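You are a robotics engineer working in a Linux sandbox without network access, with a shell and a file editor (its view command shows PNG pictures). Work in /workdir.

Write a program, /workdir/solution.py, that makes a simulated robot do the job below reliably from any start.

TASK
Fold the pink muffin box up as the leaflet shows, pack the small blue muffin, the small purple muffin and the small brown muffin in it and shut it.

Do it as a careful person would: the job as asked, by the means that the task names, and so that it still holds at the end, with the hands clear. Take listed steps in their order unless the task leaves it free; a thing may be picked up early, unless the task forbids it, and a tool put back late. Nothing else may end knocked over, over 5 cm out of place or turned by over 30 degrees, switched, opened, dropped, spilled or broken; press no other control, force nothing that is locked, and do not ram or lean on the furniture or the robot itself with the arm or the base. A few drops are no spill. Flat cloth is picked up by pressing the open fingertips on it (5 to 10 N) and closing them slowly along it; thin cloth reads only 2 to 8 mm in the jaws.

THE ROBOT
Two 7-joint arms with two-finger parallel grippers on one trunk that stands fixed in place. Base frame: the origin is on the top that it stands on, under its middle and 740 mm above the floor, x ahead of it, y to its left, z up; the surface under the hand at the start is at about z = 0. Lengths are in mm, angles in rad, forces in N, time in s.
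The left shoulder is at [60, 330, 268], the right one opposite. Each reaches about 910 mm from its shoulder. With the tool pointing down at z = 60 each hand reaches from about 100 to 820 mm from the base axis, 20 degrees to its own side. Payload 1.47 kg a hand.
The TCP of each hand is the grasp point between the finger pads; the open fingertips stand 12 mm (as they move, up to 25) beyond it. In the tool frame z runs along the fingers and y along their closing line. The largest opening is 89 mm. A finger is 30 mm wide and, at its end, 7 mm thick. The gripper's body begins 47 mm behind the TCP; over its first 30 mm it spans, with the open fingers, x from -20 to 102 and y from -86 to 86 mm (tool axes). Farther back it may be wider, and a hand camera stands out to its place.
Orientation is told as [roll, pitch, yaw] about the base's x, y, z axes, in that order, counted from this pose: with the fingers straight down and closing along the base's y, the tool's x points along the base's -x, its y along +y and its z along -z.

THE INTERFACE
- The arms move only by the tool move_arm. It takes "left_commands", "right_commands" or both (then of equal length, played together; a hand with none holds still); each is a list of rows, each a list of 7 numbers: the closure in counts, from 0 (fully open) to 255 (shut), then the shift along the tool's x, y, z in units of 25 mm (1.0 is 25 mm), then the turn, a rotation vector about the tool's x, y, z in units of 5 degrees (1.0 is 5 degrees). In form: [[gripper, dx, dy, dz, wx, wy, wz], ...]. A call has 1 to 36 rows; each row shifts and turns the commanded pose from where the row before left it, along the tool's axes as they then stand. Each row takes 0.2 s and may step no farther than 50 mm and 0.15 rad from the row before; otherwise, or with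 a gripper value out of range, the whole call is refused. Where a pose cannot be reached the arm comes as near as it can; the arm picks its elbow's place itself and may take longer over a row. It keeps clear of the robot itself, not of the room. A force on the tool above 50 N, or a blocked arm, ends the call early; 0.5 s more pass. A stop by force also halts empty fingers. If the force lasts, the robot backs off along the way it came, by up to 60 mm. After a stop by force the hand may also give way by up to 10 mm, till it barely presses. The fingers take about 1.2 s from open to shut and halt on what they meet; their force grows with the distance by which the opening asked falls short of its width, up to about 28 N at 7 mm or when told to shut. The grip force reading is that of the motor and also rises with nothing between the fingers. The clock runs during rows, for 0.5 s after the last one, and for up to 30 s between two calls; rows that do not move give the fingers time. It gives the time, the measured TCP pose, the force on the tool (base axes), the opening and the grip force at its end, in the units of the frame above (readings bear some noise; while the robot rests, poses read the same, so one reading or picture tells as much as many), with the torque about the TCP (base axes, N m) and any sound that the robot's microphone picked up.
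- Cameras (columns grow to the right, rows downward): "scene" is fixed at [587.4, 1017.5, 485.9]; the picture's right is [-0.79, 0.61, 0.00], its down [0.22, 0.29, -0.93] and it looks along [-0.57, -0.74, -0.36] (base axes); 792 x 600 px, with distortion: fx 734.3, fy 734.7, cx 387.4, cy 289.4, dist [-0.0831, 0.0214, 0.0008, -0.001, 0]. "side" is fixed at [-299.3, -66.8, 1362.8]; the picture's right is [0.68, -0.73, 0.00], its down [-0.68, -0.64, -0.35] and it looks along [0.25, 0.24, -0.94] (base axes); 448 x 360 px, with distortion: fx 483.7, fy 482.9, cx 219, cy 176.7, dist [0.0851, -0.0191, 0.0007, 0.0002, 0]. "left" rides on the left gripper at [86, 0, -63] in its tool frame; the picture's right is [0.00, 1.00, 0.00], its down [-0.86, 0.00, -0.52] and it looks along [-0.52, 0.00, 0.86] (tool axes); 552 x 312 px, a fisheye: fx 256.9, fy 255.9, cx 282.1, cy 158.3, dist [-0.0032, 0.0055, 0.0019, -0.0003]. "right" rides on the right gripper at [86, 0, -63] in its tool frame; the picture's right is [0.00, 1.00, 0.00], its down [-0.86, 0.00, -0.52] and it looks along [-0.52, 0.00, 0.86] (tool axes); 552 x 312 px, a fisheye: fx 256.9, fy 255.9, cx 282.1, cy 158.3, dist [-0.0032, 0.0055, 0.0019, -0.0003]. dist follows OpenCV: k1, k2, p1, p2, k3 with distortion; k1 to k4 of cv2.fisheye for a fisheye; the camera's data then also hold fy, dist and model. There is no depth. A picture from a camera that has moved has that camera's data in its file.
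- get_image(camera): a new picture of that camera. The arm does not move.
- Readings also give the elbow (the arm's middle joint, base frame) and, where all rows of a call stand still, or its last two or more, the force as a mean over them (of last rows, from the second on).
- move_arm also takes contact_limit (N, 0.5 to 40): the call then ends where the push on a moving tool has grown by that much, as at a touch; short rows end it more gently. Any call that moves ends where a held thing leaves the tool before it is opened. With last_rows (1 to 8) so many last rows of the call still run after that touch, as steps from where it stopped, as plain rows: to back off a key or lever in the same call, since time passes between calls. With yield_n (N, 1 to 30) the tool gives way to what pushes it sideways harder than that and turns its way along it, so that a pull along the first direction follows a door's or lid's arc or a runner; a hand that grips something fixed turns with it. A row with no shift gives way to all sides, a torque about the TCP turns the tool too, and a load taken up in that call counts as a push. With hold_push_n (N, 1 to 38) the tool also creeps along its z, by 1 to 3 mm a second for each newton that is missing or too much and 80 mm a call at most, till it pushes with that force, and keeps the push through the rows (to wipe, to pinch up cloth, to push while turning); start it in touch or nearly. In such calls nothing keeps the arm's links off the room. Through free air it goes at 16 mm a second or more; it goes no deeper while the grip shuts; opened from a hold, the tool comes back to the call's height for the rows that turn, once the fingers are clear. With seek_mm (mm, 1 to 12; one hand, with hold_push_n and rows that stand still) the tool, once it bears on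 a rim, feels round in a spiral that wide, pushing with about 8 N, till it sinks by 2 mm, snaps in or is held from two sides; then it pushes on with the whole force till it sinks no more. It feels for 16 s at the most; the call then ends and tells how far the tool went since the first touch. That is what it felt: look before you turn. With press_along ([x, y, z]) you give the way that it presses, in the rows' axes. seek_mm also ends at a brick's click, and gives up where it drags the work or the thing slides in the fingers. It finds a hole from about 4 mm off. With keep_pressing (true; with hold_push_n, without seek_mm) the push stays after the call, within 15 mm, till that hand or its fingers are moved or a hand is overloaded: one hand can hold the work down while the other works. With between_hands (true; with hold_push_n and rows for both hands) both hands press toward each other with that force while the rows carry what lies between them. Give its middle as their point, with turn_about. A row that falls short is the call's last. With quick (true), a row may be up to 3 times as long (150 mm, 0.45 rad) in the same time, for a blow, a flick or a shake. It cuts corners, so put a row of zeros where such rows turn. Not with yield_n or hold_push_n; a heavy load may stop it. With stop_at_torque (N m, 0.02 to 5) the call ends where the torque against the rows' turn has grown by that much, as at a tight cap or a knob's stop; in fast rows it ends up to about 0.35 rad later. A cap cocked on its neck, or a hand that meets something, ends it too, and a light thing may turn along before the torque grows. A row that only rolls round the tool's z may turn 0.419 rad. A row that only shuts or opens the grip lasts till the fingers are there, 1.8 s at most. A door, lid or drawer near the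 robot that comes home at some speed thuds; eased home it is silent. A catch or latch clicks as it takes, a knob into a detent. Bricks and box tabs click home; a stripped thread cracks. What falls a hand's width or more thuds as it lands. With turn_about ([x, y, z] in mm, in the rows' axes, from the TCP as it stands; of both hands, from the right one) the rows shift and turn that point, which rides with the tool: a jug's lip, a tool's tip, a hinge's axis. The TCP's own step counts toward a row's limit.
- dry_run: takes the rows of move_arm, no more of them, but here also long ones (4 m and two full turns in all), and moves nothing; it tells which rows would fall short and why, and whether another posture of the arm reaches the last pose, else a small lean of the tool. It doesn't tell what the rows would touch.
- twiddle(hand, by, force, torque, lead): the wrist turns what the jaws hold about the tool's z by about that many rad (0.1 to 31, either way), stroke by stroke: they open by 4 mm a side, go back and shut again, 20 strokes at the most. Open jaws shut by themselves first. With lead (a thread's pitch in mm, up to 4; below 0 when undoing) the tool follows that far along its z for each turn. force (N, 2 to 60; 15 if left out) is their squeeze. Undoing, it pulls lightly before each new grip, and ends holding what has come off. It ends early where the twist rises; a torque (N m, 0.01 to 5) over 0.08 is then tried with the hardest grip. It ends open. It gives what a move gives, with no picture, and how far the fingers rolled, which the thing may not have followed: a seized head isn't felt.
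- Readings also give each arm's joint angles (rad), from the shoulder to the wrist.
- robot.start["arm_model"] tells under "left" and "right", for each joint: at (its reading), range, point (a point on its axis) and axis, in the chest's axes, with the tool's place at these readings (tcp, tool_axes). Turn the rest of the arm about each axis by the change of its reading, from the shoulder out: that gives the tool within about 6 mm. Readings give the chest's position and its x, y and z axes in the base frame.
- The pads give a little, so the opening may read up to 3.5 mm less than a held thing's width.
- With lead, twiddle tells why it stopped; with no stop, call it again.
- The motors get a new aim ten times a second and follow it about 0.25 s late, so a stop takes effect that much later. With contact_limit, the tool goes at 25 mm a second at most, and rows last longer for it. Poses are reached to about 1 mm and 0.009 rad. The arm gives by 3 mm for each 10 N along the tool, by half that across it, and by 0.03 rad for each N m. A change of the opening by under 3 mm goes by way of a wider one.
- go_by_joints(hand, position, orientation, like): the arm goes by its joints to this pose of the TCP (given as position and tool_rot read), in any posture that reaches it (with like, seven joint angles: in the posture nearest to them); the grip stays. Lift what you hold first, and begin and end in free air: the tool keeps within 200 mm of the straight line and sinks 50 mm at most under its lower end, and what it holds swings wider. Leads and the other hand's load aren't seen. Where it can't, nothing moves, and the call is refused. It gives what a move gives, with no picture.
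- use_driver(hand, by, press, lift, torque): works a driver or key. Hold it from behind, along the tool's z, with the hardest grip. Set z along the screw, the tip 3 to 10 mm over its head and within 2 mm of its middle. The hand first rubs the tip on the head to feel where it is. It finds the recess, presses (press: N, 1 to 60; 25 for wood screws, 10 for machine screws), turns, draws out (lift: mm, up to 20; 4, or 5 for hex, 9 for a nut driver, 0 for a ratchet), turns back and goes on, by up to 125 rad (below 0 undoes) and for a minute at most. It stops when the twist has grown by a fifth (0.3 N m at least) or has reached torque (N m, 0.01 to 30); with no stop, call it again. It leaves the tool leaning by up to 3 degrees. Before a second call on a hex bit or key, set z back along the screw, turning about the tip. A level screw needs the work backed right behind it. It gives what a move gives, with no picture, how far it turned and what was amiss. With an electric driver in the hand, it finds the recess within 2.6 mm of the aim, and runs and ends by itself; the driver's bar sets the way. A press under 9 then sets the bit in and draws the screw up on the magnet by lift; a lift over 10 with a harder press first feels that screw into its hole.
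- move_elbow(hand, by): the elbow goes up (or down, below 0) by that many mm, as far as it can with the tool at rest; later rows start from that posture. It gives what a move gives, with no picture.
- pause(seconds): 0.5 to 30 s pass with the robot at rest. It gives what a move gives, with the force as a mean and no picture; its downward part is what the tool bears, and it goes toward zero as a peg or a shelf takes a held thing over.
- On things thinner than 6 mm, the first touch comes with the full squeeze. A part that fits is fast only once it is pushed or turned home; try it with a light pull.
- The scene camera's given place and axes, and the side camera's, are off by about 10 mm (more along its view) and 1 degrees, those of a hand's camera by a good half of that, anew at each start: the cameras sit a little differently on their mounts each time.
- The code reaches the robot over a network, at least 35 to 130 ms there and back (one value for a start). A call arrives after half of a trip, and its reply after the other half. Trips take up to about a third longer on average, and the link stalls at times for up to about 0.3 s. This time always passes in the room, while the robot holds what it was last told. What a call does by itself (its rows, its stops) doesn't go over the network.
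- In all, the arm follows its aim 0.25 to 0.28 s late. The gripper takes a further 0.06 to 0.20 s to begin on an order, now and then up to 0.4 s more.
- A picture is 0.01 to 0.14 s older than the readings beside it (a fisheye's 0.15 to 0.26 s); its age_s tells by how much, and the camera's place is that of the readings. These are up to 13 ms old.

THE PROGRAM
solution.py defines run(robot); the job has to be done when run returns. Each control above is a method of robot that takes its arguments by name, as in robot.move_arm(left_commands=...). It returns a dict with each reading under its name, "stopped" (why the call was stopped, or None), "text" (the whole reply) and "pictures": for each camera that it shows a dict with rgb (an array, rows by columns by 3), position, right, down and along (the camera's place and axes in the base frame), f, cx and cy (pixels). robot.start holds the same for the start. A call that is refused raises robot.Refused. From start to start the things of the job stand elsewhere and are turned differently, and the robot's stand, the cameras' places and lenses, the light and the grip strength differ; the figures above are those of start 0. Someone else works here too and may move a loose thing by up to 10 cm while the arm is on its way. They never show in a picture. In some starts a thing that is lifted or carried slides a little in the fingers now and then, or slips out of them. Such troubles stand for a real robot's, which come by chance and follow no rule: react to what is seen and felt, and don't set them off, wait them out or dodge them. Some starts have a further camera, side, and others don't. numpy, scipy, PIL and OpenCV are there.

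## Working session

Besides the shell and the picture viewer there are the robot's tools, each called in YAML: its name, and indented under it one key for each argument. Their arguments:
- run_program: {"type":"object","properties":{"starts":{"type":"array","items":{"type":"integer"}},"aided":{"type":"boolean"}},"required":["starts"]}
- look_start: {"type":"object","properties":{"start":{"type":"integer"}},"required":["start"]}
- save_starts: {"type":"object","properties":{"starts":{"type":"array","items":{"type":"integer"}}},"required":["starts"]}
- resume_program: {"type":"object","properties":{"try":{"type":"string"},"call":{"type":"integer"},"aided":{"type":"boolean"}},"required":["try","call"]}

Start 0 reads:
clock: 0.0
left_position: [67.8, 730.3, 283.1]
left_tool_rot: [0.0, 0.0, 0.0]
left_wrist_force: [0.5, -1.2, 0.2]
left_moment: [0.0, -0.01, 0.02]
left_grip_width: 88.9
left_grip_force: 0.0
left_joint angles: [-1.541, -0.262, -0.009, 2.154, -0.002, 1.25, 1.593]
left_elbow: [56.5, 305.7, 564.1]
right_position: [388.0, 52.8, 262.8]
right_tool_rot: [0.0, 0.0, 0.0]
right_wrist_force: [-0.4, 0.1, -0.7]
right_moment: [-0.03, 0.0, -0.01]
right_grip_width: 88.9
right_grip_force: 0.0
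right_joint angles: [0.789, 0.094, 0.077, 1.827, -0.009, 1.22, -2.274]
right_elbow: [110.8, -269.9, 553.8]
chest position: [-0.1, -0.1, 267.8]
chest axes: [[1.0, 0.0004, 0.0], [-0.0004, 1.0, 0.0], [0.0, 0.0, 1.0]]
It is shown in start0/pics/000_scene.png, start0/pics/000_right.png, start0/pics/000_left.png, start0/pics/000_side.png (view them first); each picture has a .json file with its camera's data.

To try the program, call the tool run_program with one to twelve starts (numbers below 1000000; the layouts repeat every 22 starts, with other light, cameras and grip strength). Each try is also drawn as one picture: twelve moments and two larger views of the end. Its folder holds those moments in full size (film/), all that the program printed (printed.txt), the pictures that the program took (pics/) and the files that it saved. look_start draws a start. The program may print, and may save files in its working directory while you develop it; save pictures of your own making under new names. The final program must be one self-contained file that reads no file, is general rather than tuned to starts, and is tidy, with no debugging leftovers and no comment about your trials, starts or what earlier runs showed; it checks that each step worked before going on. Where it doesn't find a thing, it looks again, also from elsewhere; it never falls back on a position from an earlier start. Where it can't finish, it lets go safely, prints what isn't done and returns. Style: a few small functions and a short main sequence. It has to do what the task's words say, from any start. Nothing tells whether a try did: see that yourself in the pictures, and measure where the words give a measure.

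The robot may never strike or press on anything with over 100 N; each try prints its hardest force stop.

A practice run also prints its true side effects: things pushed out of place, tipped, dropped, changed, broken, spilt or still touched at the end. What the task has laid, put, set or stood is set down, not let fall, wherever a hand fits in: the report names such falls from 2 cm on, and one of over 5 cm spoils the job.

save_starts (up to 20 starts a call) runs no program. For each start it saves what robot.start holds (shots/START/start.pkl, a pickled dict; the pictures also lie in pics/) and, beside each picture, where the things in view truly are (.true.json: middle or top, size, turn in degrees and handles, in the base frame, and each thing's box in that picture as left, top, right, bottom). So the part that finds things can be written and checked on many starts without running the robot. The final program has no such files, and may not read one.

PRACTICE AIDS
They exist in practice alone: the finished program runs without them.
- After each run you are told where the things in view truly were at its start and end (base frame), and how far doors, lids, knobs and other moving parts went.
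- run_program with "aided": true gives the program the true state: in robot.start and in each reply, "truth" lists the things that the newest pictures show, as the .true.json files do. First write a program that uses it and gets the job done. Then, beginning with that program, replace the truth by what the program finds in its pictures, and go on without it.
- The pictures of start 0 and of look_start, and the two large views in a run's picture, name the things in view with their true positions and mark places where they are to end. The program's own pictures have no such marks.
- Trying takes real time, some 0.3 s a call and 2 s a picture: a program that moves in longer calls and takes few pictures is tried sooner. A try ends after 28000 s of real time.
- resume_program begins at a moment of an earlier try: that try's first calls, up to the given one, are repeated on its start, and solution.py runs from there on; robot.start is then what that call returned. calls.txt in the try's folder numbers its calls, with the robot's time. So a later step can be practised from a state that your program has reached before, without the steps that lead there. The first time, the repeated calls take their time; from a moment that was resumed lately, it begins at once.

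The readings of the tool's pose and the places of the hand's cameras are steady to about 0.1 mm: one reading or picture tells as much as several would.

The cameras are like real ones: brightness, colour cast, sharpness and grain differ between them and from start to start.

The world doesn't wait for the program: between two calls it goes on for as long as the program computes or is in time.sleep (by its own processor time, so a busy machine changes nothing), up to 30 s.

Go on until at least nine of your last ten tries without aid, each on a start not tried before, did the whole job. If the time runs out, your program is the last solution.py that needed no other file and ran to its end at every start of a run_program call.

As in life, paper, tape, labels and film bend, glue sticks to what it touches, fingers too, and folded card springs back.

```bash
cd /workdir; ls -laR . | head -60; nproc; free -g; python3 -c "import sys; print(sys.version)"; pip list 2>/dev/null | head -80
```

```text
.:
total 16
drwxr-xr-x  4 agent agent 4096 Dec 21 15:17 .
drwxr-xr-x 22 root  root  4096 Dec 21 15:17 ..
drwxr-xr-x  2 agent agent 4096 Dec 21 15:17 pics
drwxr-xr-x  3 agent agent 4096 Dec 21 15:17 start0

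./pics:
total 8
drwxr-xr-x 2 agent agent 4096 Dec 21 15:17 .
drwxr-xr-x 4 agent agent 4096 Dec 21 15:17 ..

./start0:
total 12
drwxr-xr-x 3 agent agent 4096 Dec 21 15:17 .
drwxr-xr-x 4 agent agent 4096 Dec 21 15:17 ..
drwxr-xr-x 2 agent agent 4096 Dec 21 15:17 pics

./start0/pics:
total 1228
drwxr-xr-x 2 agent agent   4096 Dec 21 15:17 .
drwxr-xr-x 3 agent agent   4096 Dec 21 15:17 ..
-rw-r--r-- 1 agent agent    267 Jan  1  1970 000_left.json
-rw-r--r-- 1 agent agent 229760 Jan  1  1970 000_left.png
-rw-r--r-- 1 agent agent    267 Jan  1  1970 000_right.json
-rw-r--r-- 1 agent agent 217859 Jan  1  1970 000_right.png
-rw-r--r-- 1 agent agent    274 Jan  1  1970 000_scene.json
-rw-r--r-- 1 agent agent 539530 Jan  1  1970 000_scene.png
-rw-r--r-- 1 agent agent    274 Jan  1  1970 000_side.json
-rw-r--r-- 1 agent agent 234993 Jan  1  1970 000_side.png
2
               total        used        free      shared  buff/cache   available
Mem:               3           0           3           0           0           3
Swap:              0           0           0
3.13.15 (main, Aug  5 2026, 12:25:43) [GCC 15.3.0]
```

View /workdir/start0/pics/000_scene.png

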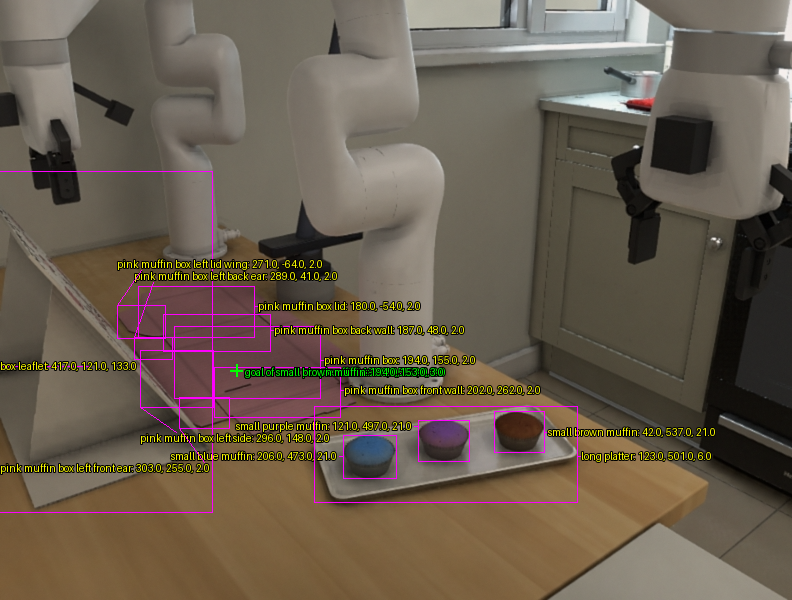

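View /workdir/start0/pics/000_right.png

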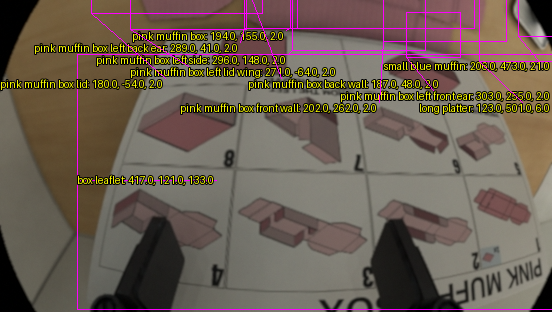

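View /workdir/start0/pics/000_left.png

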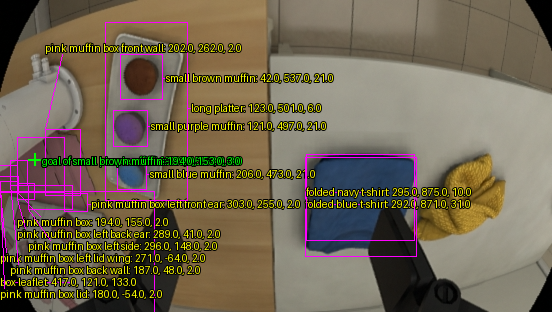

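View /workdir/start0/pics/000_side.png

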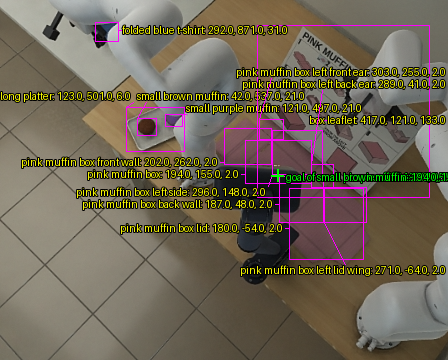

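save_starts:
  starts: [0,1,2,3,4,5,6,7,8,9,10,11,12,13,14,15,16,17,18,19]

```text
shots/0: start.pkl, pics/000_scene.true.json, pics/000_right.true.json, pics/000_left.true.json, pics/000_side.true.json
shots/1: start.pkl, pics/000_scene.true.json, pics/000_right.true.json, pics/000_left.true.json, pics/000_side.true.json
shots/2: start.pkl, pics/000_scene.true.json, pics/000_right.true.json, pics/000_left.true.json, pics/000_side.true.json
shots/3: start.pkl, pics/000_scene.true.json, pics/000_right.true.json, pics/000_left.true.json, pics/000_side.true.json
shots/4: start.pkl, pics/000_scene.true.json, pics/000_right.true.json, pics/000_left.true.json, pics/000_side.true.json
shots/5: start.pkl, pics/000_scene.true.json, pics/000_right.true.json, pics/000_left.true.json, pics/000_side.true.json
shots/6: start.pkl, pics/000_scene.true.json, pics/000_right.true.json, pics/000_left.true.json, pics/000_side.true.json
shots/7: start.pkl, pics/000_scene.true.json, pics/000_right.true.json, pics/000_left.true.json, pics/000_side.true.json
shots/8: start.pkl, pics/000_scene.true.json, pics/000_right.true.json, pics/000_left.true.json, pics/000_side.true.json
shots/9: start.pkl, pics/000_scene.true.json, pics/000_right.true.json, pics/000_left.true.json, pics/000_side.true.json
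shots/10: start.pkl, pics/000_scene.true.json, pics/000_right.true.json, pics/000_left.true.json, pics/000_side.true.json
shots/11: start.pkl, pics/000_scene.true.json, pics/000_right.true.json, pics/000_left.true.json, pics/000_side.true.json
shots/12: start.pkl, pics/000_scene.true.json, pics/000_right.true.json, pics/000_left.true.json, pics/000_side.true.json
shots/13: start.pkl, pics/000_scene.true.json, pics/000_right.true.json, pics/000_left.true.json, pics/000_side.true.json
shots/14: start.pkl, pics/000_scene.true.json, pics/000_right.true.json, pics/000_left.true.json, pics/000_side.true.json
shots/15: start.pkl, pics/000_scene.true.json, pics/000_right.true.json, pics/000_left.true.json, pics/000_side.true.json
shots/16: start.pkl, pics/000_scene.true.json, pics/000_right.true.json, pics/000_left.true.json, pics/000_side.true.json
shots/17: start.pkl, pics/000_scene.true.json, pics/000_right.true.json, pics/000_left.true.json, pics/000_side.true.json
shots/18: start.pkl, pics/000_scene.true.json, pics/000_right.true.json, pics/000_left.true.json, pics/000_side.true.json
shots/19: start.pkl, pics/000_scene.true.json, pics/000_right.true.json, pics/000_left.true.json, pics/000_side.true.json
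```

```bash
cd /workdir; cat start0/pics/*.json; echo; python3 -c "
import numpy, scipy, PIL, cv2; print(numpy.__version__, scipy.__version__, PIL.__version__, cv2.__version__)"; python3 -c "import matplotlib" ; python3 -c "import mujoco"; which gcc g++ cc
```

```text
{"position": [-19.2, 729.9, 345.6], "right": [-0.0, 1.0, 0.0004], "down": [0.8562, -0.0002, 0.5165], "along": [0.5165, 0.0003, -0.8562], "f": 256.9, "cx": 282.1, "cy": 158.3, "fy": 255.9, "dist": [-0.0032, 0.0055, 0.0019, -0.0003], "model": "fisheye", "age_s": 0.178}{"position": [302.1, 54.1, 325.8], "right": [-0.0007, 1.0, 0.0007], "down": [0.8563, 0.0001, 0.5166], "along": [0.5166, 0.001, -0.8563], "f": 256.9, "cx": 282.1, "cy": 158.3, "fy": 255.9, "dist": [-0.0032, 0.0055, 0.0019, -0.0003], "model": "fisheye", "age_s": 0.232}{"position": [587.4, 1017.5, 485.9], "right": [-0.7936, 0.6084, 0.0], "down": [0.2204, 0.2875, -0.9321], "along": [-0.5671, -0.7397, -0.3623], "f": 734.3, "cx": 387.4, "cy": 289.4, "fy": 734.7, "dist": [-0.0831, 0.0214, 0.0008, -0.001, 0], "model": "radial", "age_s": 0.124}{"position": [-299.3, -66.8, 1362.8], "right": [0.683, -0.7304, 0.0], "down": [-0.6845, -0.6401, -0.3488], "along": [0.2548, 0.2383, -0.9372], "f": 483.7, "cx": 219.0, "cy": 176.7, "fy": 482.9, "dist": [0.0851, -0.0191, 0.0007, 0.0002, 0], "model": "radial", "age_s": 0.068}
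2.3.5 1.16.1 12.3.0 4.12.0Traceback (most recent call last):
  File "<string>", line 1, in <module>
    import matplotlib
ModuleNotFoundError: No module named 'matplotlib'
which: no gcc in (/usr/local/sbin:/usr/local/bin:/usr/sbin:/usr/bin:/sbin:/bin)
which: no g++ in (/usr/local/sbin:/usr/local/bin:/usr/sbin:/usr/bin:/sbin:/bin)
which: no cc in (/usr/local/sbin:/usr/local/bin:/usr/sbin:/usr/bin:/sbin:/bin)
```

```bash
cd /workdir; python3 -c "
import mujoco; print(mujoco.__version__)"; ls shots/0 shots/0/pics; python3 - <<'E'
import pickle, json
s=pickle.load(open('shots/0/start.pkl','rb'))
for k,v in s.items():
    if k=='pictures':
        for c,p in v.items(): print(c,{a:(b if a!='rgb' else b.shape) for a,b in p.items()})
    else: print(k,':',v)
for c in ['scene','side']:
    print(json.dumps(json.load(open(f'shots/0/pics/000_{c}.true.json')),indent=None))
E
```

```text
3.10.0
shots/0:
pics
start.pkl

shots/0/pics:
000_left.json
000_left.png
000_left.true.json
000_right.json
000_right.png
000_right.true.json
000_scene.json
000_scene.png
000_scene.true.json
000_side.json
000_side.png
000_side.true.json
stopped : None
text : clock: 0.0
left_position: [67.8, 730.3, 283.1]
left_tool_rot: [0.0, 0.0, 0.0]
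left_wrist_force: [0.5, -1.2, 0.2]
left_moment: [0.0, -0.01, 0.02]
left_grip_width: 88.9
left_grip_force: 0.0
left_joint angles: [-1.541, -0.262, -0.009, 2.154, -0.002, 1.25, 1.593]
left_elbow: [56.5, 305.7, 564.1]
right_position: [388.0, 52.8, 262.8]
right_tool_rot: [0.0, 0.0, 0.0]
right_wrist_force: [-0.4, 0.1, -0.7]
right_moment: [-0.03, 0.0, -0.01]
right_grip_width: 88.9
right_grip_force: 0.0
right_joint angles: [0.789, 0.094, 0.077, 1.827, -0.009, 1.22, -2.274]
right_elbow: [110.8, -269.9, 553.8]
chest position: [-0.1, -0.1, 267.8]
chest axes: [[1.0, 0.0004, 0.0], [-0.0004, 1.0, 0.0], [0.0, 0.0, 1.0]]
clock : 0.0
left_position : [67.8, 730.3, 283.1]
left_tool_rot : [0.0, 0.0, 0.0]
left_wrist_force : [0.5, -1.2, 0.2]
left_moment : [0.0, -0.01, 0.02]
left_grip_width : 88.9
left_grip_force : 0.0
left_joint angles : [-1.541, -0.262, -0.009, 2.154, -0.002, 1.25, 1.593]
left_elbow : [56.5, 305.7, 564.1]
right_position : [388.0, 52.8, 262.8]
right_tool_rot : [0.0, 0.0, 0.0]
right_wrist_force : [-0.4, 0.1, -0.7]
right_moment : [-0.03, 0.0, -0.01]
right_grip_width : 88.9
right_grip_force : 0.0
right_joint angles : [0.789, 0.094, 0.077, 1.827, -0.009, 1.22, -2.274]
right_elbow : [110.8, -269.9, 553.8]
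chest position : [-0.1, -0.1, 267.8]
chest axes : [[1.0, 0.0004, 0.0], [-0.0004, 1.0, 0.0], [0.0, 0.0, 1.0]]
scene {'position': array([ 587.4, 1017.5,  485.9]), 'right': array([-0.7936,  0.6084,  0.    ]), 'down': array([ 0.2204,  0.2875, -0.9321]), 'along': array([-0.5671, -0.7397, -0.3623]), 'f': 734.3, 'cx': 387.4, 'cy': 289.4, 'fy': 734.7, 'dist': array([-0.0831,  0.0214,  0.0008, -0.001 ,  0.    ]), 'model': 'radial', 'age_s': 0.124, 'rgb': (600, 792, 3)}
right {'position': array([302.1,  54.1, 325.8]), 'right': array([-7.e-04,  1.e+00,  7.e-04]), 'down': array([8.563e-01, 1.000e-04, 5.166e-01]), 'along': array([ 0.5166,  0.001 , -0.8563]), 'f': 256.9, 'cx': 282.1, 'cy': 158.3, 'fy': 255.9, 'dist': array([-0.0032,  0.0055,  0.0019, -0.0003]), 'model': 'fisheye', 'age_s': 0.232, 'rgb': (312, 552, 3)}
left {'position': array([-19.2, 729.9, 345.6]), 'right': array([-0.e+00,  1.e+00,  4.e-04]), 'down': array([ 8.562e-01, -2.000e-04,  5.165e-01]), 'along': array([ 5.165e-01,  3.000e-04, -8.562e-01]), 'f': 256.9, 'cx': 282.1, 'cy': 158.3, 'fy': 255.9, 'dist': array([-0.0032,  0.0055,  0.0019, -0.0003]), 'model': 'fisheye', 'age_s': 0.178, 'rgb': (312, 552, 3)}
side {'position': array([-299.3,  -66.8, 1362.8]), 'right': array([ 0.683 , -0.7304,  0.    ]), 'down': array([-0.6845, -0.6401, -0.3488]), 'along': array([ 0.2548,  0.2383, -0.9372]), 'f': 483.7, 'cx': 219.0, 'cy': 176.7, 'fy': 482.9, 'dist': array([ 0.0851, -0.0191,  0.0007,  0.0002,  0.    ]), 'model': 'radial', 'age_s': 0.068, 'rgb': (360, 448, 3)}
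arm_model : {'left': {'at': [-1.54113, -0.26128, -0.00803, 2.15339, -0.00227, 1.24948, 1.59349], 'range': [[-3.05433, 3.05433], [-2.02458, 2.05949], [-3.05433, 3.05433], [-0.05236, 3.15905], [-3.05433, 3.05433], [-1.65806, 3.10669], [-3.05433, 3.05433]], 'point': [[60.0, 330.0, 0.0], [60.0, 330.0, 0.0], [57.8, 254.4, 283.1], [58.8, 305.1, 296.7], [66.6, 654.4, 262.0], [66.6, 654.4, 262.0], [68.3, 730.4, 165.0]], 'axis': [[0.0, 0.0, -1.0], [-0.9996, 0.0297, 0.0], [0.0077, 0.2582, -0.9661], [-0.9998, 0.022, -0.0021], [-0.0215, -0.9486, 0.3158], [-0.9997, 0.0227, 0.0], [0.0, -0.0001, 1.0]], 'slides': [False, False, False, False, False, False, False], 'tcp': [68.3, 730.4, 15.2], 'tool_axes': [[-1.0, 0.0001, 0.0], [0.0001, 1.0, 0.0001], [0.0, 0.0001, -1.0]]}, 'right': {'at': [0.78802, 0.0946, 0.07767, 1.82806, -0.00785, 1.21929, -2.27381], 'range': [[-3.05433, 3.05433], [-2.02458, 2.05949], [-3.05433, 3.05433], [-0.05236, 3.15905], [-3.05433, 3.05433], [-1.65806, 3.10669], [-3.05433, 3.05433]], 'point': [[60.0, -330.0, 0.0], [60.0, -330.0, 0.0], [79.5, -310.4, 291.7], [113.4, -270.6, 286.8], [338.9, -5.2, 241.6], [338.9, -5.2, 241.6], [388.0, 52.8, 144.6]], 'axis': [[0.0, 0.0, 1.0], [-0.709, 0.7052, 0.0], [0.0666, 0.0669, 0.9955], [-0.7613, 0.6484, 0.0073], [0.6068, 0.7164, -0.3443], [-0.7631, 0.6463, -0.0001], [0.0001, 0.0, -1.0]], 'slides': [False, False, False, False, False, False, False], 'tcp': [388.1, 52.8, -5.2], 'tool_axes': [[-1.0, -0.0004, -0.0001], [-0.0004, 1.0, 0.0], [0.0001, 0.0, -1.0]]}}
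{"time_s": 0.0, "things": [{"name": "pink muffin box", "centre": [194.0, 155.0, 2.0], "size": [153.0, 163.0, 3.0], "yaw": 176.0, "tilt": 0, "foot_top_z": [0.0, 3.0], "box": [174, 326, 320, 398]}, {"name": "small blue muffin", "centre": [206.0, 473.0, 21.0], "size": [54.0, 54.0, 33.0], "yaw": -111.0, "tilt": 0, "foot_top_z": [4.0, 37.0], "box": [343, 435, 396, 478]}, {"name": "pink muffin box inside", "top": [194.0, 153.0, 3.0], "size": [126.0, 126.0], "yaw": 176.0}, {"name": "small purple muffin", "centre": [121.0, 497.0, 21.0], "size": [54.0, 54.0, 33.0], "yaw": -41.0, "tilt": 0, "foot_top_z": [4.0, 37.0], "box": [418, 420, 469, 461]}, {"name": "small brown muffin", "centre": [42.0, 537.0, 21.0], "size": [54.0, 54.0, 33.0], "yaw": 29.0, "tilt": 0, "foot_top_z": [4.0, 37.0], "box": [494, 411, 544, 452]}, {"name": "box leaflet", "centre": [417.0, 121.0, 133.0], "size": [420.0, 193.0, 265.0], "yaw": -92.0, "tilt": 0, "foot_top_z": [0.0, 265.0], "box": [-30, 171, 212, 512]}, {"name": "pink muffin box left back ear", "centre": [289.0, 41.0, 2.0], "handles": [[277.0, 20.0, 2.0]], "moves": "turns", "axis": [-1.0, 0.07, 0.0], "pivot": [292.0, 70.0, 2.0], "now": 0.0, "shut_open": [90.0, 0.0], "box": [134, 337, 172, 359]}, {"name": "pink muffin box left side", "centre": [296.0, 148.0, 2.0], "moves": "turns", "axis": [-0.07, -1.0, 0.0], "pivot": [271.0, 150.0, 2.0], "now": -0.0, "shut_open": [90.0, 0.0], "box": [140, 350, 213, 407]}, {"name": "pink muffin box left lid wing", "centre": [271.0, -64.0, 2.0], "handles": [[286.0, -76.0, 2.0]], "moves": "turns", "axis": [-0.07, -1.0, 0.0], "pivot": [252.0, -59.0, 2.0], "now": 0.0, "shut_open": [90.0, 0.0], "box": [117, 305, 165, 338]}, {"name": "pink muffin box back wall", "centre": [187.0, 48.0, 2.0], "moves": "turns", "axis": [-1.0, 0.07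, 0.0], "pivot": [189.0, 73.0, 2.0], "now": -0.0, "shut_open": [90.0, 0.0], "box": [163, 314, 270, 351]}, {"name": "pink muffin box left front ear", "centre": [303.0, 255.0, 2.0], "handles": [[295.0, 278.0, 2.0]], "moves": "turns", "axis": [1.0, -0.07, 0.0], "pivot": [302.0, 226.0, 2.0], "now": -0.0, "shut_open": [90.0, 0.0], "box": [179, 397, 229, 428]}, {"name": "pink muffin box lid", "centre": [180.0, -54.0, 2.0], "moves": "turns", "axis": [-1.0, 0.07, 0.0], "pivot": [185.0, 22.0, 2.0], "now": 0.0, "shut_open": [90.0, 0.0], "box": [138, 286, 254, 337]}, {"name": "folded blue t-shirt", "centre": [292.0, 871.0, 31.0], "size": [189.0, 229.0, 21.0], "yaw": -89.0, "tilt": 0, "foot_top_z": [18.0, 43.0]}, {"name": "long platter", "centre": [123.0, 501.0, 6.0], "size": [115.0, 280.0, 11.0], "yaw": 69.0, "tilt": 0, "foot_top_z": [0.0, 11.0], "box": [314, 406, 577, 502]}, {"name": "folded navy t-shirt", "centre": [295.0, 875.0, 10.0], "size": [189.0, 229.0, 21.0], "yaw": -91.0, "tilt": 0, "foot_top_z": [-2.0, 22.0]}, {"name": "pink muffin box front wall", "centre": [202.0, 262.0, 2.0], "moves": "turns", "axis": [1.0, -0.07, 0.0], "pivot": [200.0, 236.0, 2.0], "now": -0.0, "shut_open": [90.0, 0.0], "box": [214, 367, 340, 417]}]}
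{"time_s": 0.0, "things": [{"name": "pink muffin box", "centre": [194.0, 155.0, 2.0], "size": [153.0, 163.0, 3.0], "yaw": 176.0, "tilt": 0, "foot_top_z": [0.0, 3.0], "box": [245, 140, 311, 183]}, {"name": "small blue muffin", "centre": [206.0, 473.0, 21.0], "size": [54.0, 54.0, 33.0], "yaw": -111.0, "tilt": 0, "foot_top_z": [4.0, 37.0]}, {"name": "pink muffin box inside", "top": [194.0, 153.0, 3.0], "size": [126.0, 126.0], "yaw": 176.0}, {"name": "small purple muffin", "centre": [121.0, 497.0, 21.0], "size": [54.0, 54.0, 33.0], "yaw": -41.0, "tilt": 0, "foot_top_z": [4.0, 37.0], "box": [165, 114, 182, 126]}, {"name": "small brown muffin", "centre": [42.0, 537.0, 21.0], "size": [54.0, 54.0, 33.0], "yaw": 29.0, "tilt": 0, "foot_top_z": [4.0, 37.0], "box": [137, 118, 156, 135]}, {"name": "box leaflet", "centre": [417.0, 121.0, 133.0], "size": [420.0, 193.0, 265.0], "yaw": -92.0, "tilt": 0, "foot_top_z": [0.0, 265.0], "box": [257, 25, 429, 197]}, {"name": "pink muffin box left back ear", "centre": [289.0, 41.0, 2.0], "handles": [[277.0, 20.0, 2.0]], "moves": "turns", "axis": [-1.0, 0.07, 0.0], "pivot": [292.0, 70.0, 2.0], "now": 0.0, "shut_open": [90.0, 0.0], "box": [311, 164, 333, 187]}, {"name": "pink muffin box left side", "centre": [296.0, 148.0, 2.0], "moves": "turns", "axis": [-0.07, -1.0, 0.0], "pivot": [271.0, 150.0, 2.0], "now": -0.0, "shut_open": [90.0, 0.0], "box": [272, 130, 322, 174]}, {"name": "pink muffin box left lid wing", "centre": [271.0, -64.0, 2.0], "handles": [[286.0, -76.0, 2.0]], "moves": "turns", "axis": [-0.07, -1.0, 0.0], "pivot": [252.0, -59.0, 2.0], "now": 0.0, "shut_open": [90.0, 0.0], "box": [324, 187, 366, 222]}, {"name": "pink muffin box back wall", "centre": [187.0, 48.0, 2.0], "moves": "turns", "axis": [-1.0, 0.07, 0.0], "pivot": [189.0, 73.0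, 2.0], "now": -0.0, "shut_open": [90.0, 0.0], "box": [279, 176, 323, 222]}, {"name": "pink muffin box left front ear", "centre": [303.0, 255.0, 2.0], "handles": [[295.0, 278.0, 2.0]], "moves": "turns", "axis": [1.0, -0.07, 0.0], "pivot": [302.0, 226.0, 2.0], "now": -0.0, "shut_open": [90.0, 0.0], "box": [259, 119, 283, 139]}, {"name": "pink muffin box lid", "centre": [180.0, -54.0, 2.0], "moves": "turns", "axis": [-1.0, 0.07, 0.0], "pivot": [185.0, 22.0, 2.0], "now": 0.0, "shut_open": [90.0, 0.0], "box": [289, 188, 363, 259]}, {"name": "folded blue t-shirt", "centre": [292.0, 871.0, 31.0], "size": [189.0, 229.0, 21.0], "yaw": -89.0, "tilt": 0, "foot_top_z": [18.0, 43.0], "box": [95, 22, 118, 41]}, {"name": "long platter", "centre": [123.0, 501.0, 6.0], "size": [115.0, 280.0, 11.0], "yaw": 69.0, "tilt": 0, "foot_top_z": [0.0, 11.0], "box": [126, 107, 184, 151]}, {"name": "folded navy t-shirt", "centre": [295.0, 875.0, 10.0], "size": [189.0, 229.0, 21.0], "yaw": -91.0, "tilt": 0, "foot_top_z": [-2.0, 22.0]}, {"name": "pink muffin box front wall", "centre": [202.0, 262.0, 2.0], "moves": "turns", "axis": [1.0, -0.07, 0.0], "pivot": [200.0, 236.0, 2.0], "now": -0.0, "shut_open": [90.0, 0.0], "box": [224, 128, 271, 164]}]}
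```

```bash
cd /workdir; mkdir -p v; cat > /workdir/v/mont.py <<'E'
import sys, cv2, numpy as np
def mont(files, cols, out, scale=1.0, labels=None):
    ims=[cv2.imread(f) if isinstance(f,str) else f for f in files]
    h=max(i.shape[0] for i in ims); w=max(i.shape[1] for i in ims)
    rows=(len(ims)+cols-1)//cols
    W=int(w*scale);H=int(h*scale)
    o=np.zeros((rows*H,cols*W,3),np.uint8)
    for k,i in enumerate(ims):
        i=cv2.resize(i,(int(i.shape[1]*scale),int(i.shape[0]*scale)),interpolation=cv2.INTER_AREA if scale<1 else cv2.INTER_CUBIC)
        if labels: cv2.putText(i,str(labels[k]),(4,16),0,0.5,(0,255,255),1)
        o[k//cols*H:k//cols*H+i.shape[0],k%cols*W:k%cols*W+i.shape[1]]=i
    cv2.imwrite(out,o)
E
python3 - <<'E'
import sys; sys.path.insert(0,'v')
from mont import *
import json
mont([f'shots/{i}/pics/000_scene.png' for i in range(20)],4,'v/scenes.png',0.6,list(range(20)))
for i in range(20):
    T={}
    for c in ['scene','side','left','right']:
        for t in json.load(open(f'shots/{i}/pics/000_{c}.true.json'))['things']:
            T[t['name']]=t
    print(i)
    for n,t in T.items():
        if 'moves' in t: continue
        print('   ',n,t.get('centre',t.get('top')),t['size'],t['yaw'])
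E
```

```text
0
    pink muffin box [194.0, 155.0, 2.0] [153.0, 163.0, 3.0] 176.0
    small blue muffin [206.0, 473.0, 21.0] [54.0, 54.0, 33.0] -111.0
    pink muffin box inside [194.0, 153.0, 3.0] [126.0, 126.0] 176.0
    small purple muffin [121.0, 497.0, 21.0] [54.0, 54.0, 33.0] -41.0
    small brown muffin [42.0, 537.0, 21.0] [54.0, 54.0, 33.0] 29.0
    box leaflet [417.0, 121.0, 133.0] [420.0, 193.0, 265.0] -92.0
    folded blue t-shirt [292.0, 871.0, 31.0] [189.0, 229.0, 21.0] -89.0
    long platter [123.0, 501.0, 6.0] [115.0, 280.0, 11.0] 69.0
    folded navy t-shirt [295.0, 875.0, 10.0] [189.0, 229.0, 21.0] -91.0
1
    pink muffin box [126.0, 154.0, 2.0] [153.0, 163.0, 3.0] 166.0
    small blue muffin [213.0, 589.0, 21.0] [54.0, 54.0, 33.0] 33.0
    pink muffin box inside [126.0, 153.0, 3.0] [126.0, 126.0] 166.0
    small purple muffin [268.0, 519.0, 21.0] [54.0, 54.0, 33.0] 103.0
    small brown muffin [309.0, 441.0, 21.0] [54.0, 54.0, 33.0] 173.0
    box leaflet [396.0, 110.0, 133.0] [420.0, 193.0, 265.0] -89.0
    folded blue t-shirt [292.0, 871.0, 31.0] [189.0, 229.0, 21.0] -89.0
    folded navy t-shirt [295.0, 875.0, 10.0] [189.0, 229.0, 21.0] -91.0
    long platter [264.0, 517.0, 6.0] [115.0, 280.0, 11.0] -147.0
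2
    pink muffin box [125.0, 153.0, 2.0] [153.0, 163.0, 3.0] 168.0
    small blue muffin [122.0, 599.0, 21.0] [54.0, 54.0, 33.0] 52.0
    pink muffin box inside [125.0, 151.0, 3.0] [126.0, 126.0] 168.0
    small purple muffin [196.0, 550.0, 21.0] [54.0, 54.0, 33.0] 122.0
    small brown muffin [260.0, 489.0, 21.0] [54.0, 54.0, 33.0] -168.0
    box leaflet [403.0, 149.0, 133.0] [420.0, 193.0, 265.0] -101.0
    folded blue t-shirt [292.0, 871.0, 31.0] [189.0, 229.0, 21.0] -89.0
    long platter [194.0, 547.0, 6.0] [115.0, 280.0, 11.0] -128.0
    folded navy t-shirt [295.0, 875.0, 10.0] [189.0, 229.0, 21.0] -91.0
3
    pink muffin box [74.0, -149.0, 2.0] [153.0, 163.0, 3.0] 174.0
    small blue muffin [98.0, 196.0, 21.0] [54.0, 54.0, 33.0] 83.0
    pink muffin box inside [74.0, -151.0, 3.0] [126.0, 126.0] 174.0
    small purple muffin [187.0, 193.0, 21.0] [54.0, 54.0, 33.0] 153.0
    small brown muffin [273.0, 174.0, 21.0] [54.0, 54.0, 33.0] -137.0
    box leaflet [336.0, -176.0, 133.0] [420.0, 193.0, 265.0] -89.0
    long platter [186.0, 189.0, 6.0] [115.0, 280.0, 11.0] -97.0
4
    pink muffin box [162.0, 118.0, 2.0] [153.0, 163.0, 3.0] -168.0
    small blue muffin [234.0, 593.0, 21.0] [54.0, 54.0, 33.0] -51.0
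    pink muffin box inside [162.0, 116.0, 3.0] [126.0, 126.0] -168.0
    small purple muffin [171.0, 531.0, 21.0] [54.0, 54.0, 33.0] 19.0
    small brown muffin [98.0, 481.0, 21.0] [54.0, 54.0, 33.0] 89.0
    box leaflet [425.0, 66.0, 133.0] [420.0, 193.0, 265.0] -89.0
    long platter [169.0, 534.0, 6.0] [115.0, 280.0, 11.0] 129.0
    folded blue t-shirt [292.0, 871.0, 31.0] [189.0, 229.0, 21.0] -89.0
    folded navy t-shirt [295.0, 875.0, 10.0] [189.0, 229.0, 21.0] -91.0
5
    pink muffin box [133.0, -162.0, 2.0] [153.0, 163.0, 3.0] 178.0
    small blue muffin [69.0, 122.0, 21.0] [54.0, 54.0, 33.0] 97.0
    pink muffin box inside [133.0, -163.0, 3.0] [126.0, 126.0] 178.0
    small purple muffin [156.0, 140.0, 21.0] [54.0, 54.0, 33.0] 167.0
    small brown muffin [244.0, 142.0, 21.0] [54.0, 54.0, 33.0] -123.0
    box leaflet [411.0, -202.0, 133.0] [420.0, 193.0, 265.0] -91.0
    long platter [156.0, 136.0, 6.0] [115.0, 280.0, 11.0] -83.0
    folded blue t-shirt [292.0, 571.0, 31.0] [189.0, 229.0, 21.0] -89.0
6
    pink muffin box [152.0, 137.0, 2.0] [153.0, 163.0, 3.0] -164.0
    small blue muffin [105.0, 538.0, 21.0] [54.0, 54.0, 33.0] 73.0
    pink muffin box inside [152.0, 136.0, 3.0] [126.0, 126.0] -164.0
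    small purple muffin [191.0, 520.0, 21.0] [54.0, 54.0, 33.0] 143.0
    small brown muffin [273.0, 487.0, 21.0] [54.0, 54.0, 33.0] -147.0
    box leaflet [423.0, 119.0, 133.0] [420.0, 193.0, 265.0] -77.0
    folded blue t-shirt [292.0, 871.0, 31.0] [189.0, 229.0, 21.0] -89.0
    long platter [190.0, 516.0, 6.0] [115.0, 280.0, 11.0] -107.0
    folded navy t-shirt [295.0, 875.0, 10.0] [189.0, 229.0, 21.0] -91.0
7
    pink muffin box [161.0, -194.0, 2.0] [153.0, 163.0, 3.0] 180.0
    small blue muffin [365.0, 224.0, 21.0] [54.0, 54.0, 33.0] -65.0
    pink muffin box inside [161.0, -195.0, 3.0] [126.0, 126.0] 180.0
    small purple muffin [289.0, 179.0, 21.0] [54.0, 54.0, 33.0] 5.0
    small brown muffin [205.0, 150.0, 21.0] [54.0, 54.0, 33.0] 75.0
    box leaflet [403.0, -168.0, 133.0] [420.0, 193.0, 265.0] -93.0
    long platter [287.0, 183.0, 6.0] [115.0, 280.0, 11.0] 115.0
8
    pink muffin box [130.0, -174.0, 2.0] [153.0, 163.0, 3.0] -179.0
    small blue muffin [192.0, 174.0, 21.0] [54.0, 54.0, 33.0] 109.0
    pink muffin box inside [130.0, -176.0, 3.0] [126.0, 126.0] -179.0
    small purple muffin [273.0, 210.0, 21.0] [54.0, 54.0, 33.0] 179.0
    small brown muffin [359.0, 231.0, 21.0] [54.0, 54.0, 33.0] -111.0
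    box leaflet [419.0, -168.0, 133.0] [420.0, 193.0, 265.0] -85.0
    long platter [274.0, 206.0, 6.0] [115.0, 280.0, 11.0] -71.0
9
    pink muffin box [138.0, 141.0, 2.0] [153.0, 163.0, 3.0] 174.0
    small blue muffin [52.0, 567.0, 21.0] [54.0, 54.0, 33.0] 79.0
    pink muffin box inside [138.0, 139.0, 3.0] [126.0, 126.0] 174.0
    small purple muffin [139.0, 557.0, 21.0] [54.0, 54.0, 33.0] 149.0
    small brown muffin [224.0, 533.0, 21.0] [54.0, 54.0, 33.0] -141.0
    box leaflet [416.0, 230.0, 133.0] [420.0, 193.0, 265.0] -96.0
    long platter [139.0, 553.0, 6.0] [115.0, 280.0, 11.0] -101.0
    folded blue t-shirt [292.0, 871.0, 31.0] [189.0, 229.0, 21.0] -89.0
    folded navy t-shirt [295.0, 875.0, 10.0] [189.0, 229.0, 21.0] -91.0
10
    pink muffin box [123.0, 125.0, 2.0] [153.0, 163.0, 3.0] 180.0
    small blue muffin [216.0, 472.0, 21.0] [54.0, 54.0, 33.0] -133.0
    pink muffin box inside [123.0, 123.0, 3.0] [126.0, 126.0] 180.0
    small purple muffin [147.0, 526.0, 21.0] [54.0, 54.0, 33.0] -63.0
    small brown muffin [88.0, 593.0, 21.0] [54.0, 54.0, 33.0] 7.0
    box leaflet [384.0, 133.0, 133.0] [420.0, 193.0, 265.0] -92.0
    long platter [150.0, 529.0, 6.0] [115.0, 280.0, 11.0] 47.0
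    folded blue t-shirt [292.0, 871.0, 31.0] [189.0, 229.0, 21.0] -89.0
11
    pink muffin box [169.0, 107.0, 2.0] [153.0, 163.0, 3.0] -174.0
    small blue muffin [245.0, 535.0, 21.0] [54.0, 54.0, 33.0] -98.0
    pink muffin box inside [169.0, 105.0, 3.0] [126.0, 126.0] -174.0
    small purple muffin [157.0, 540.0, 21.0] [54.0, 54.0, 33.0] -28.0
    small brown muffin [71.0, 560.0, 21.0] [54.0, 54.0, 33.0] 42.0
    box leaflet [428.0, 69.0, 133.0] [420.0, 193.0, 265.0] -81.0
    long platter [158.0, 544.0, 6.0] [115.0, 280.0, 11.0] 82.0
    folded blue t-shirt [292.0, 871.0, 31.0] [189.0, 229.0, 21.0] -89.0
    folded navy t-shirt [295.0, 875.0, 10.0] [189.0, 229.0, 21.0] -91.0
12
    pink muffin box [170.0, -159.0, 2.0] [153.0, 163.0, 3.0] 169.0
    small blue muffin [365.0, 186.0, 21.0] [54.0, 54.0, 33.0] -72.0
    pink muffin box inside [170.0, -161.0, 3.0] [126.0, 126.0] 169.0
    small purple muffin [284.0, 152.0, 21.0] [54.0, 54.0, 33.0] -2.0
    small brown muffin [197.0, 133.0, 21.0] [54.0, 54.0, 33.0] 68.0
    box leaflet [418.0, -223.0, 133.0] [420.0, 193.0, 265.0] -100.0
    long platter [282.0, 156.0, 6.0] [115.0, 280.0, 11.0] 108.0
13
    pink muffin box [144.0, 139.0, 2.0] [153.0, 163.0, 3.0] 172.0
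    small blue muffin [68.0, 481.0, 21.0] [54.0, 54.0, 33.0] 110.0
    pink muffin box inside [144.0, 137.0, 3.0] [126.0, 126.0] 172.0
    small purple muffin [148.0, 519.0, 21.0] [54.0, 54.0, 33.0] -180.0
    small brown muffin [233.0, 542.0, 21.0] [54.0, 54.0, 33.0] -110.0
    box leaflet [384.0, 42.0, 133.0] [420.0, 193.0, 265.0] -89.0
    folded blue t-shirt [292.0, 871.0, 31.0] [189.0, 229.0, 21.0] -89.0
    long platter [149.0, 516.0, 6.0] [115.0, 280.0, 11.0] -70.0
    folded navy t-shirt [295.0, 875.0, 10.0] [189.0, 229.0, 21.0] -91.0
14
    pink muffin box [159.0, 117.0, 2.0] [153.0, 163.0, 3.0] 171.0
    small blue muffin [58.0, 506.0, 21.0] [54.0, 54.0, 33.0] 119.0
    pink muffin box inside [159.0, 116.0, 3.0] [126.0, 126.0] 171.0
    small purple muffin [131.0, 556.0, 21.0] [54.0, 54.0, 33.0] -171.0
    small brown muffin [212.0, 592.0, 21.0] [54.0, 54.0, 33.0] -101.0
    box leaflet [430.0, 196.0, 133.0] [420.0, 193.0, 265.0] -90.0
    long platter [133.0, 553.0, 6.0] [115.0, 280.0, 11.0] -61.0
    folded blue t-shirt [292.0, 871.0, 31.0] [189.0, 229.0, 21.0] -89.0
    folded navy t-shirt [295.0, 875.0, 10.0] [189.0, 229.0, 21.0] -91.0
15
    pink muffin box [144.0, -157.0, 2.0] [153.0, 163.0, 3.0] 177.0
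    small blue muffin [239.0, 170.0, 21.0] [54.0, 54.0, 33.0] 163.0
    pink muffin box inside [144.0, -159.0, 3.0] [126.0, 126.0] 177.0
    small purple muffin [256.0, 257.0, 21.0] [54.0, 54.0, 33.0] -127.0
    small brown muffin [289.0, 339.0, 21.0] [54.0, 54.0, 33.0] -57.0
    folded blue t-shirt [292.0, 621.0, 31.0] [189.0, 229.0, 21.0] -89.0
    folded navy t-shirt [295.0, 625.0, 10.0] [189.0, 229.0, 21.0] -91.0
    box leaflet [408.0, -190.0, 133.0] [420.0, 193.0, 265.0] -91.0
16
    pink muffin box [122.0, -170.0, 2.0] [153.0, 163.0, 3.0] 166.0
    small blue muffin [221.0, 132.0, 21.0] [54.0, 54.0, 33.0] -175.0
    pink muffin box inside [122.0, -172.0, 3.0] [126.0, 126.0] 166.0
    small purple muffin [205.0, 219.0, 21.0] [54.0, 54.0, 33.0] -105.0
    small brown muffin [206.0, 307.0, 21.0] [54.0, 54.0, 33.0] -35.0
    box leaflet [388.0, -192.0, 133.0] [420.0, 193.0, 265.0] -85.0
    long platter [209.0, 219.0, 6.0] [115.0, 280.0, 11.0] 5.0
    folded blue t-shirt [292.0, 571.0, 31.0] [189.0, 229.0, 21.0] -89.0
17
    pink muffin box [132.0, 124.0, 2.0] [153.0, 163.0, 3.0] 174.0
    small blue muffin [258.0, 522.0, 21.0] [54.0, 54.0, 33.0] -86.0
    pink muffin box inside [132.0, 122.0, 3.0] [126.0, 126.0] 174.0
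    small purple muffin [171.0, 508.0, 21.0] [54.0, 54.0, 33.0] -16.0
    small brown muffin [83.0, 509.0, 21.0] [54.0, 54.0, 33.0] 54.0
    box leaflet [386.0, 157.0, 133.0] [420.0, 193.0, 265.0] -89.0
    folded blue t-shirt [292.0, 871.0, 31.0] [189.0, 229.0, 21.0] -89.0
    long platter [171.0, 512.0, 6.0] [115.0, 280.0, 11.0] 94.0
18
    pink muffin box [134.0, 132.0, 2.0] [153.0, 163.0, 3.0] 175.0
    small blue muffin [105.0, 541.0, 21.0] [54.0, 54.0, 33.0] 77.0
    pink muffin box inside [134.0, 130.0, 3.0] [126.0, 126.0] 175.0
    small purple muffin [193.0, 529.0, 21.0] [54.0, 54.0, 33.0] 147.0
    small brown muffin [277.0, 502.0, 21.0] [54.0, 54.0, 33.0] -143.0
    box leaflet [385.0, 162.0, 133.0] [420.0, 193.0, 265.0] -89.0
    folded blue t-shirt [292.0, 871.0, 31.0] [189.0, 229.0, 21.0] -89.0
    long platter [192.0, 525.0, 6.0] [115.0, 280.0, 11.0] -103.0
    folded navy t-shirt [295.0, 875.0, 10.0] [189.0, 229.0, 21.0] -91.0
19
    pink muffin box [150.0, 98.0, 2.0] [153.0, 163.0, 3.0] 177.0
    small blue muffin [252.0, 609.0, 21.0] [54.0, 54.0, 33.0] -54.0
    pink muffin box inside [150.0, 96.0, 3.0] [126.0, 126.0] 177.0
    small purple muffin [185.0, 550.0, 21.0] [54.0, 54.0, 33.0] 16.0
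    small brown muffin [110.0, 505.0, 21.0] [54.0, 54.0, 33.0] 86.0
    box leaflet [418.0, 137.0, 133.0] [420.0, 193.0, 265.0] -85.0
    long platter [183.0, 553.0, 6.0] [115.0, 280.0, 11.0] 126.0
    folded blue t-shirt [292.0, 871.0, 31.0] [189.0, 229.0, 21.0] -89.0
    folded navy t-shirt [295.0, 875.0, 10.0] [189.0, 229.0, 21.0] -91.0
```

View /workdir/v/scenes.png

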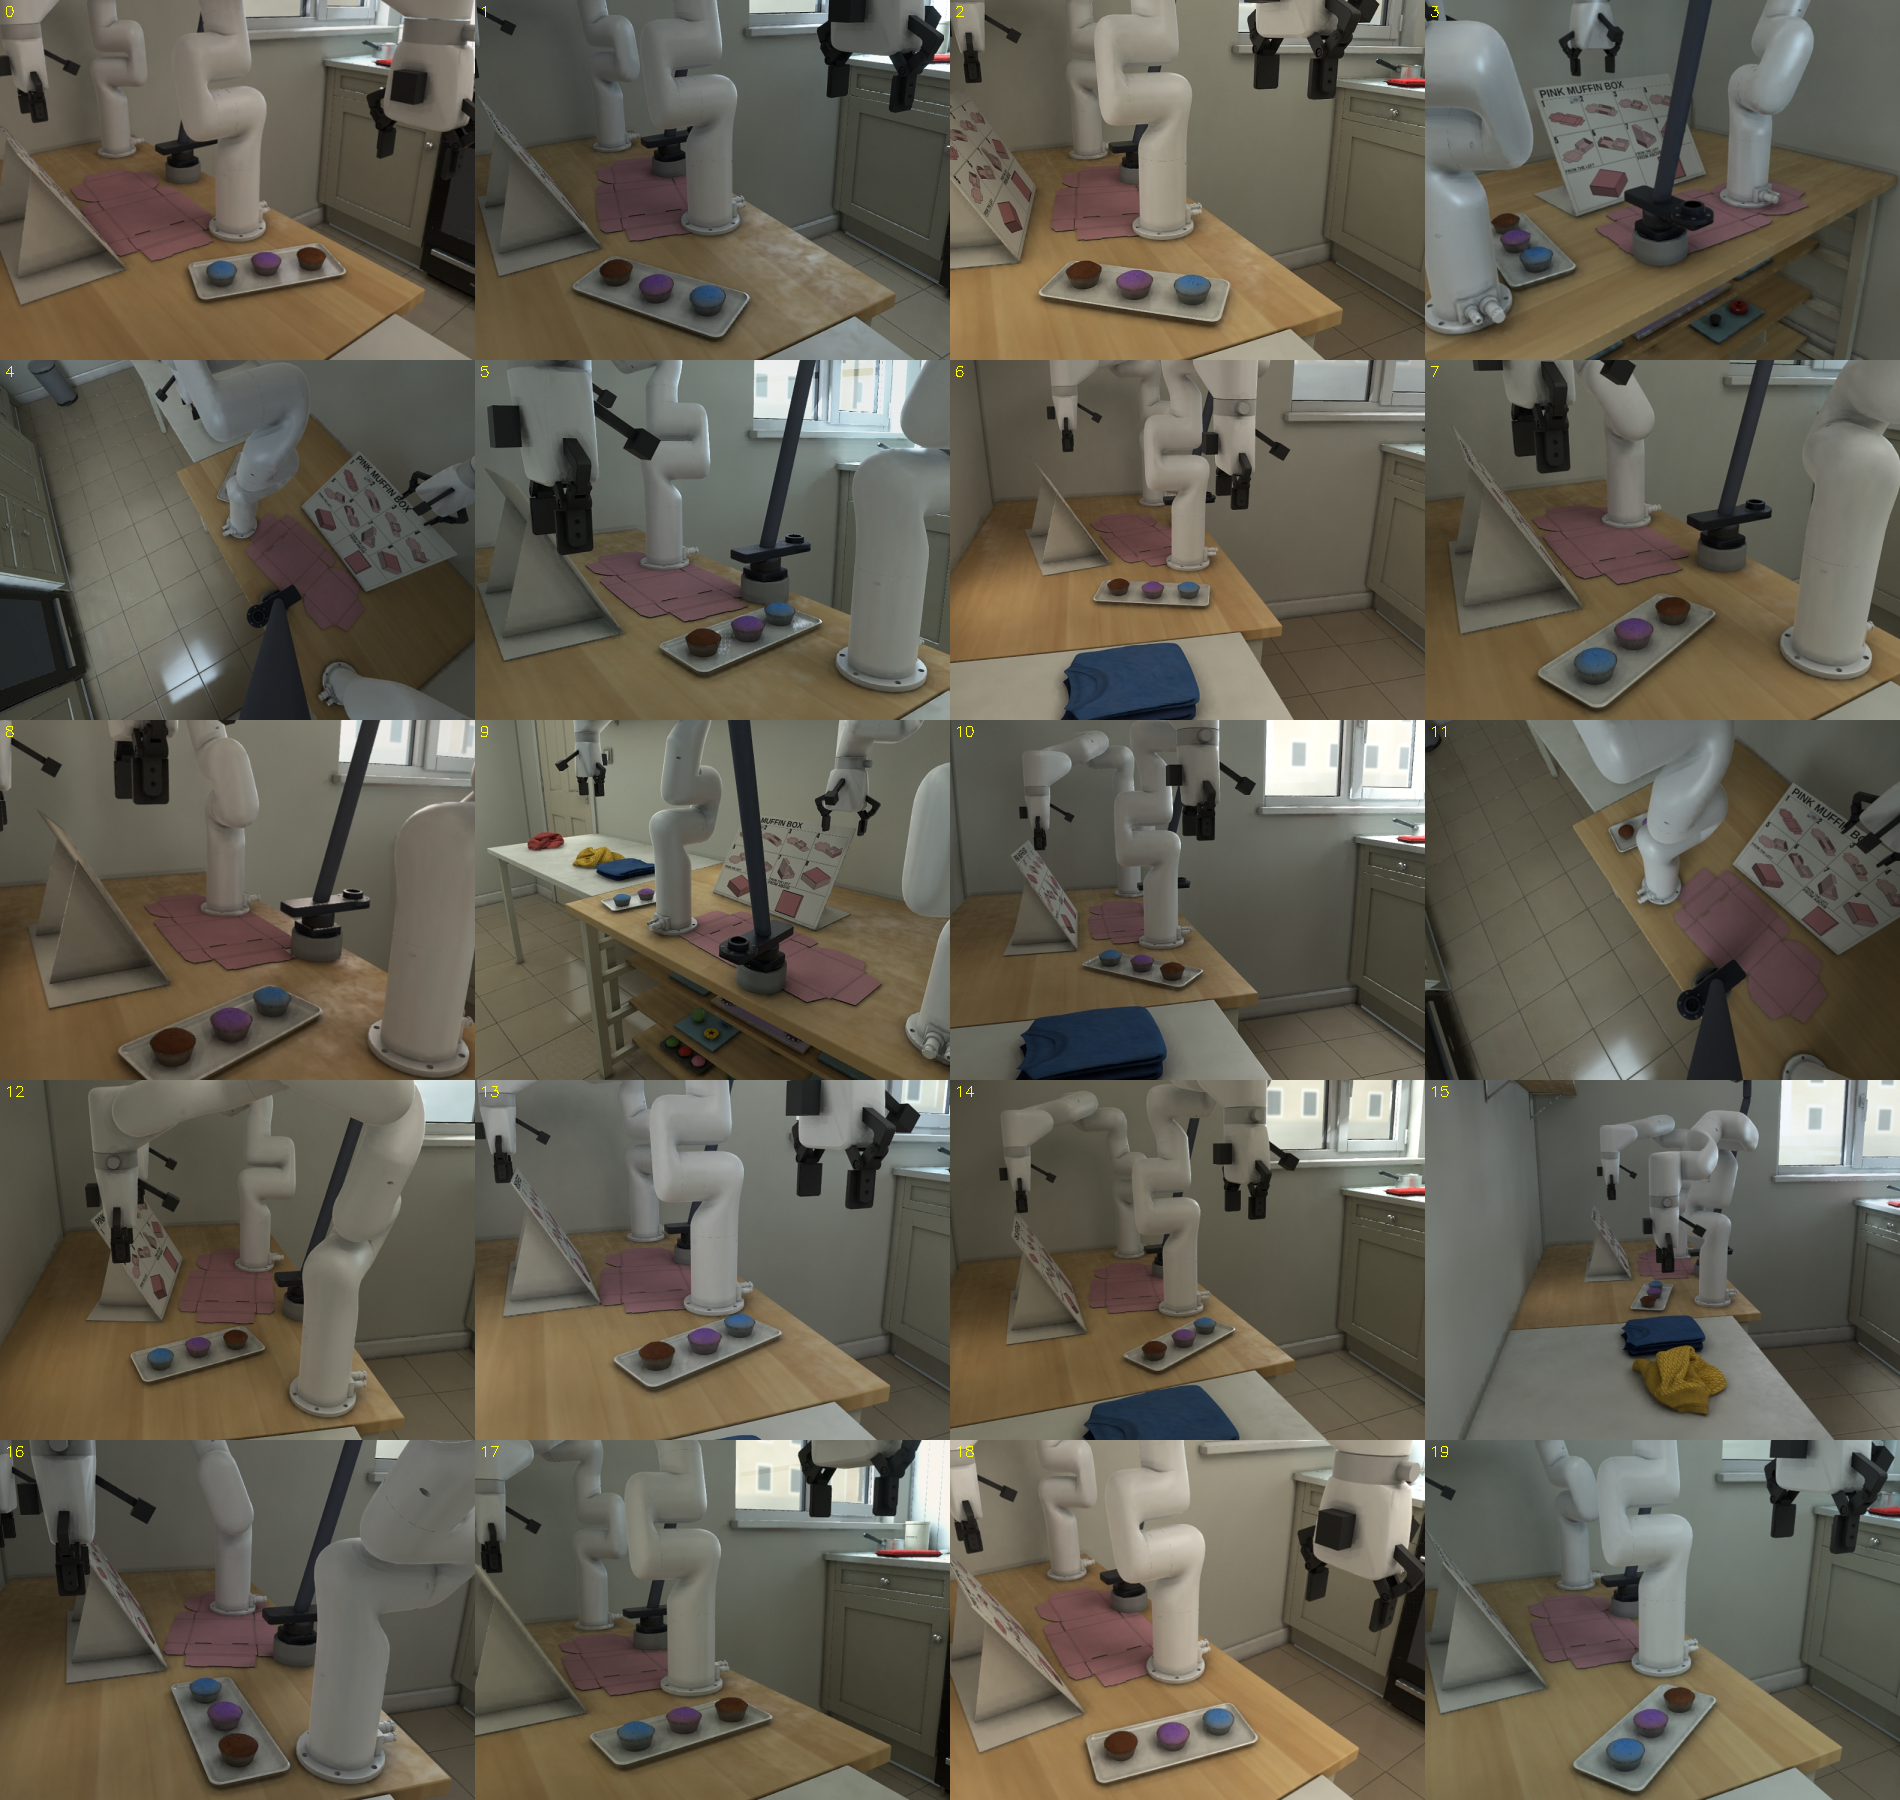

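```bash
cd /workdir; python3 - <<'E'
import sys; sys.path.insert(0,'v')
from mont import *
import os
mont([f'shots/{i}/pics/000_side.png' for i in range(20) if os.path.exists(f'shots/{i}/pics/000_side.png')],5,'v/sides.png',0.85,list(range(20)))
a=cv2.imread('shots/3/pics/000_scene.png')[110:460,160:680]
cv2.imwrite('v/a.png',cv2.resize(a,None,fx=3,fy=3,interpolation=cv2.INTER_CUBIC))
E
```

```text
(no output)
```

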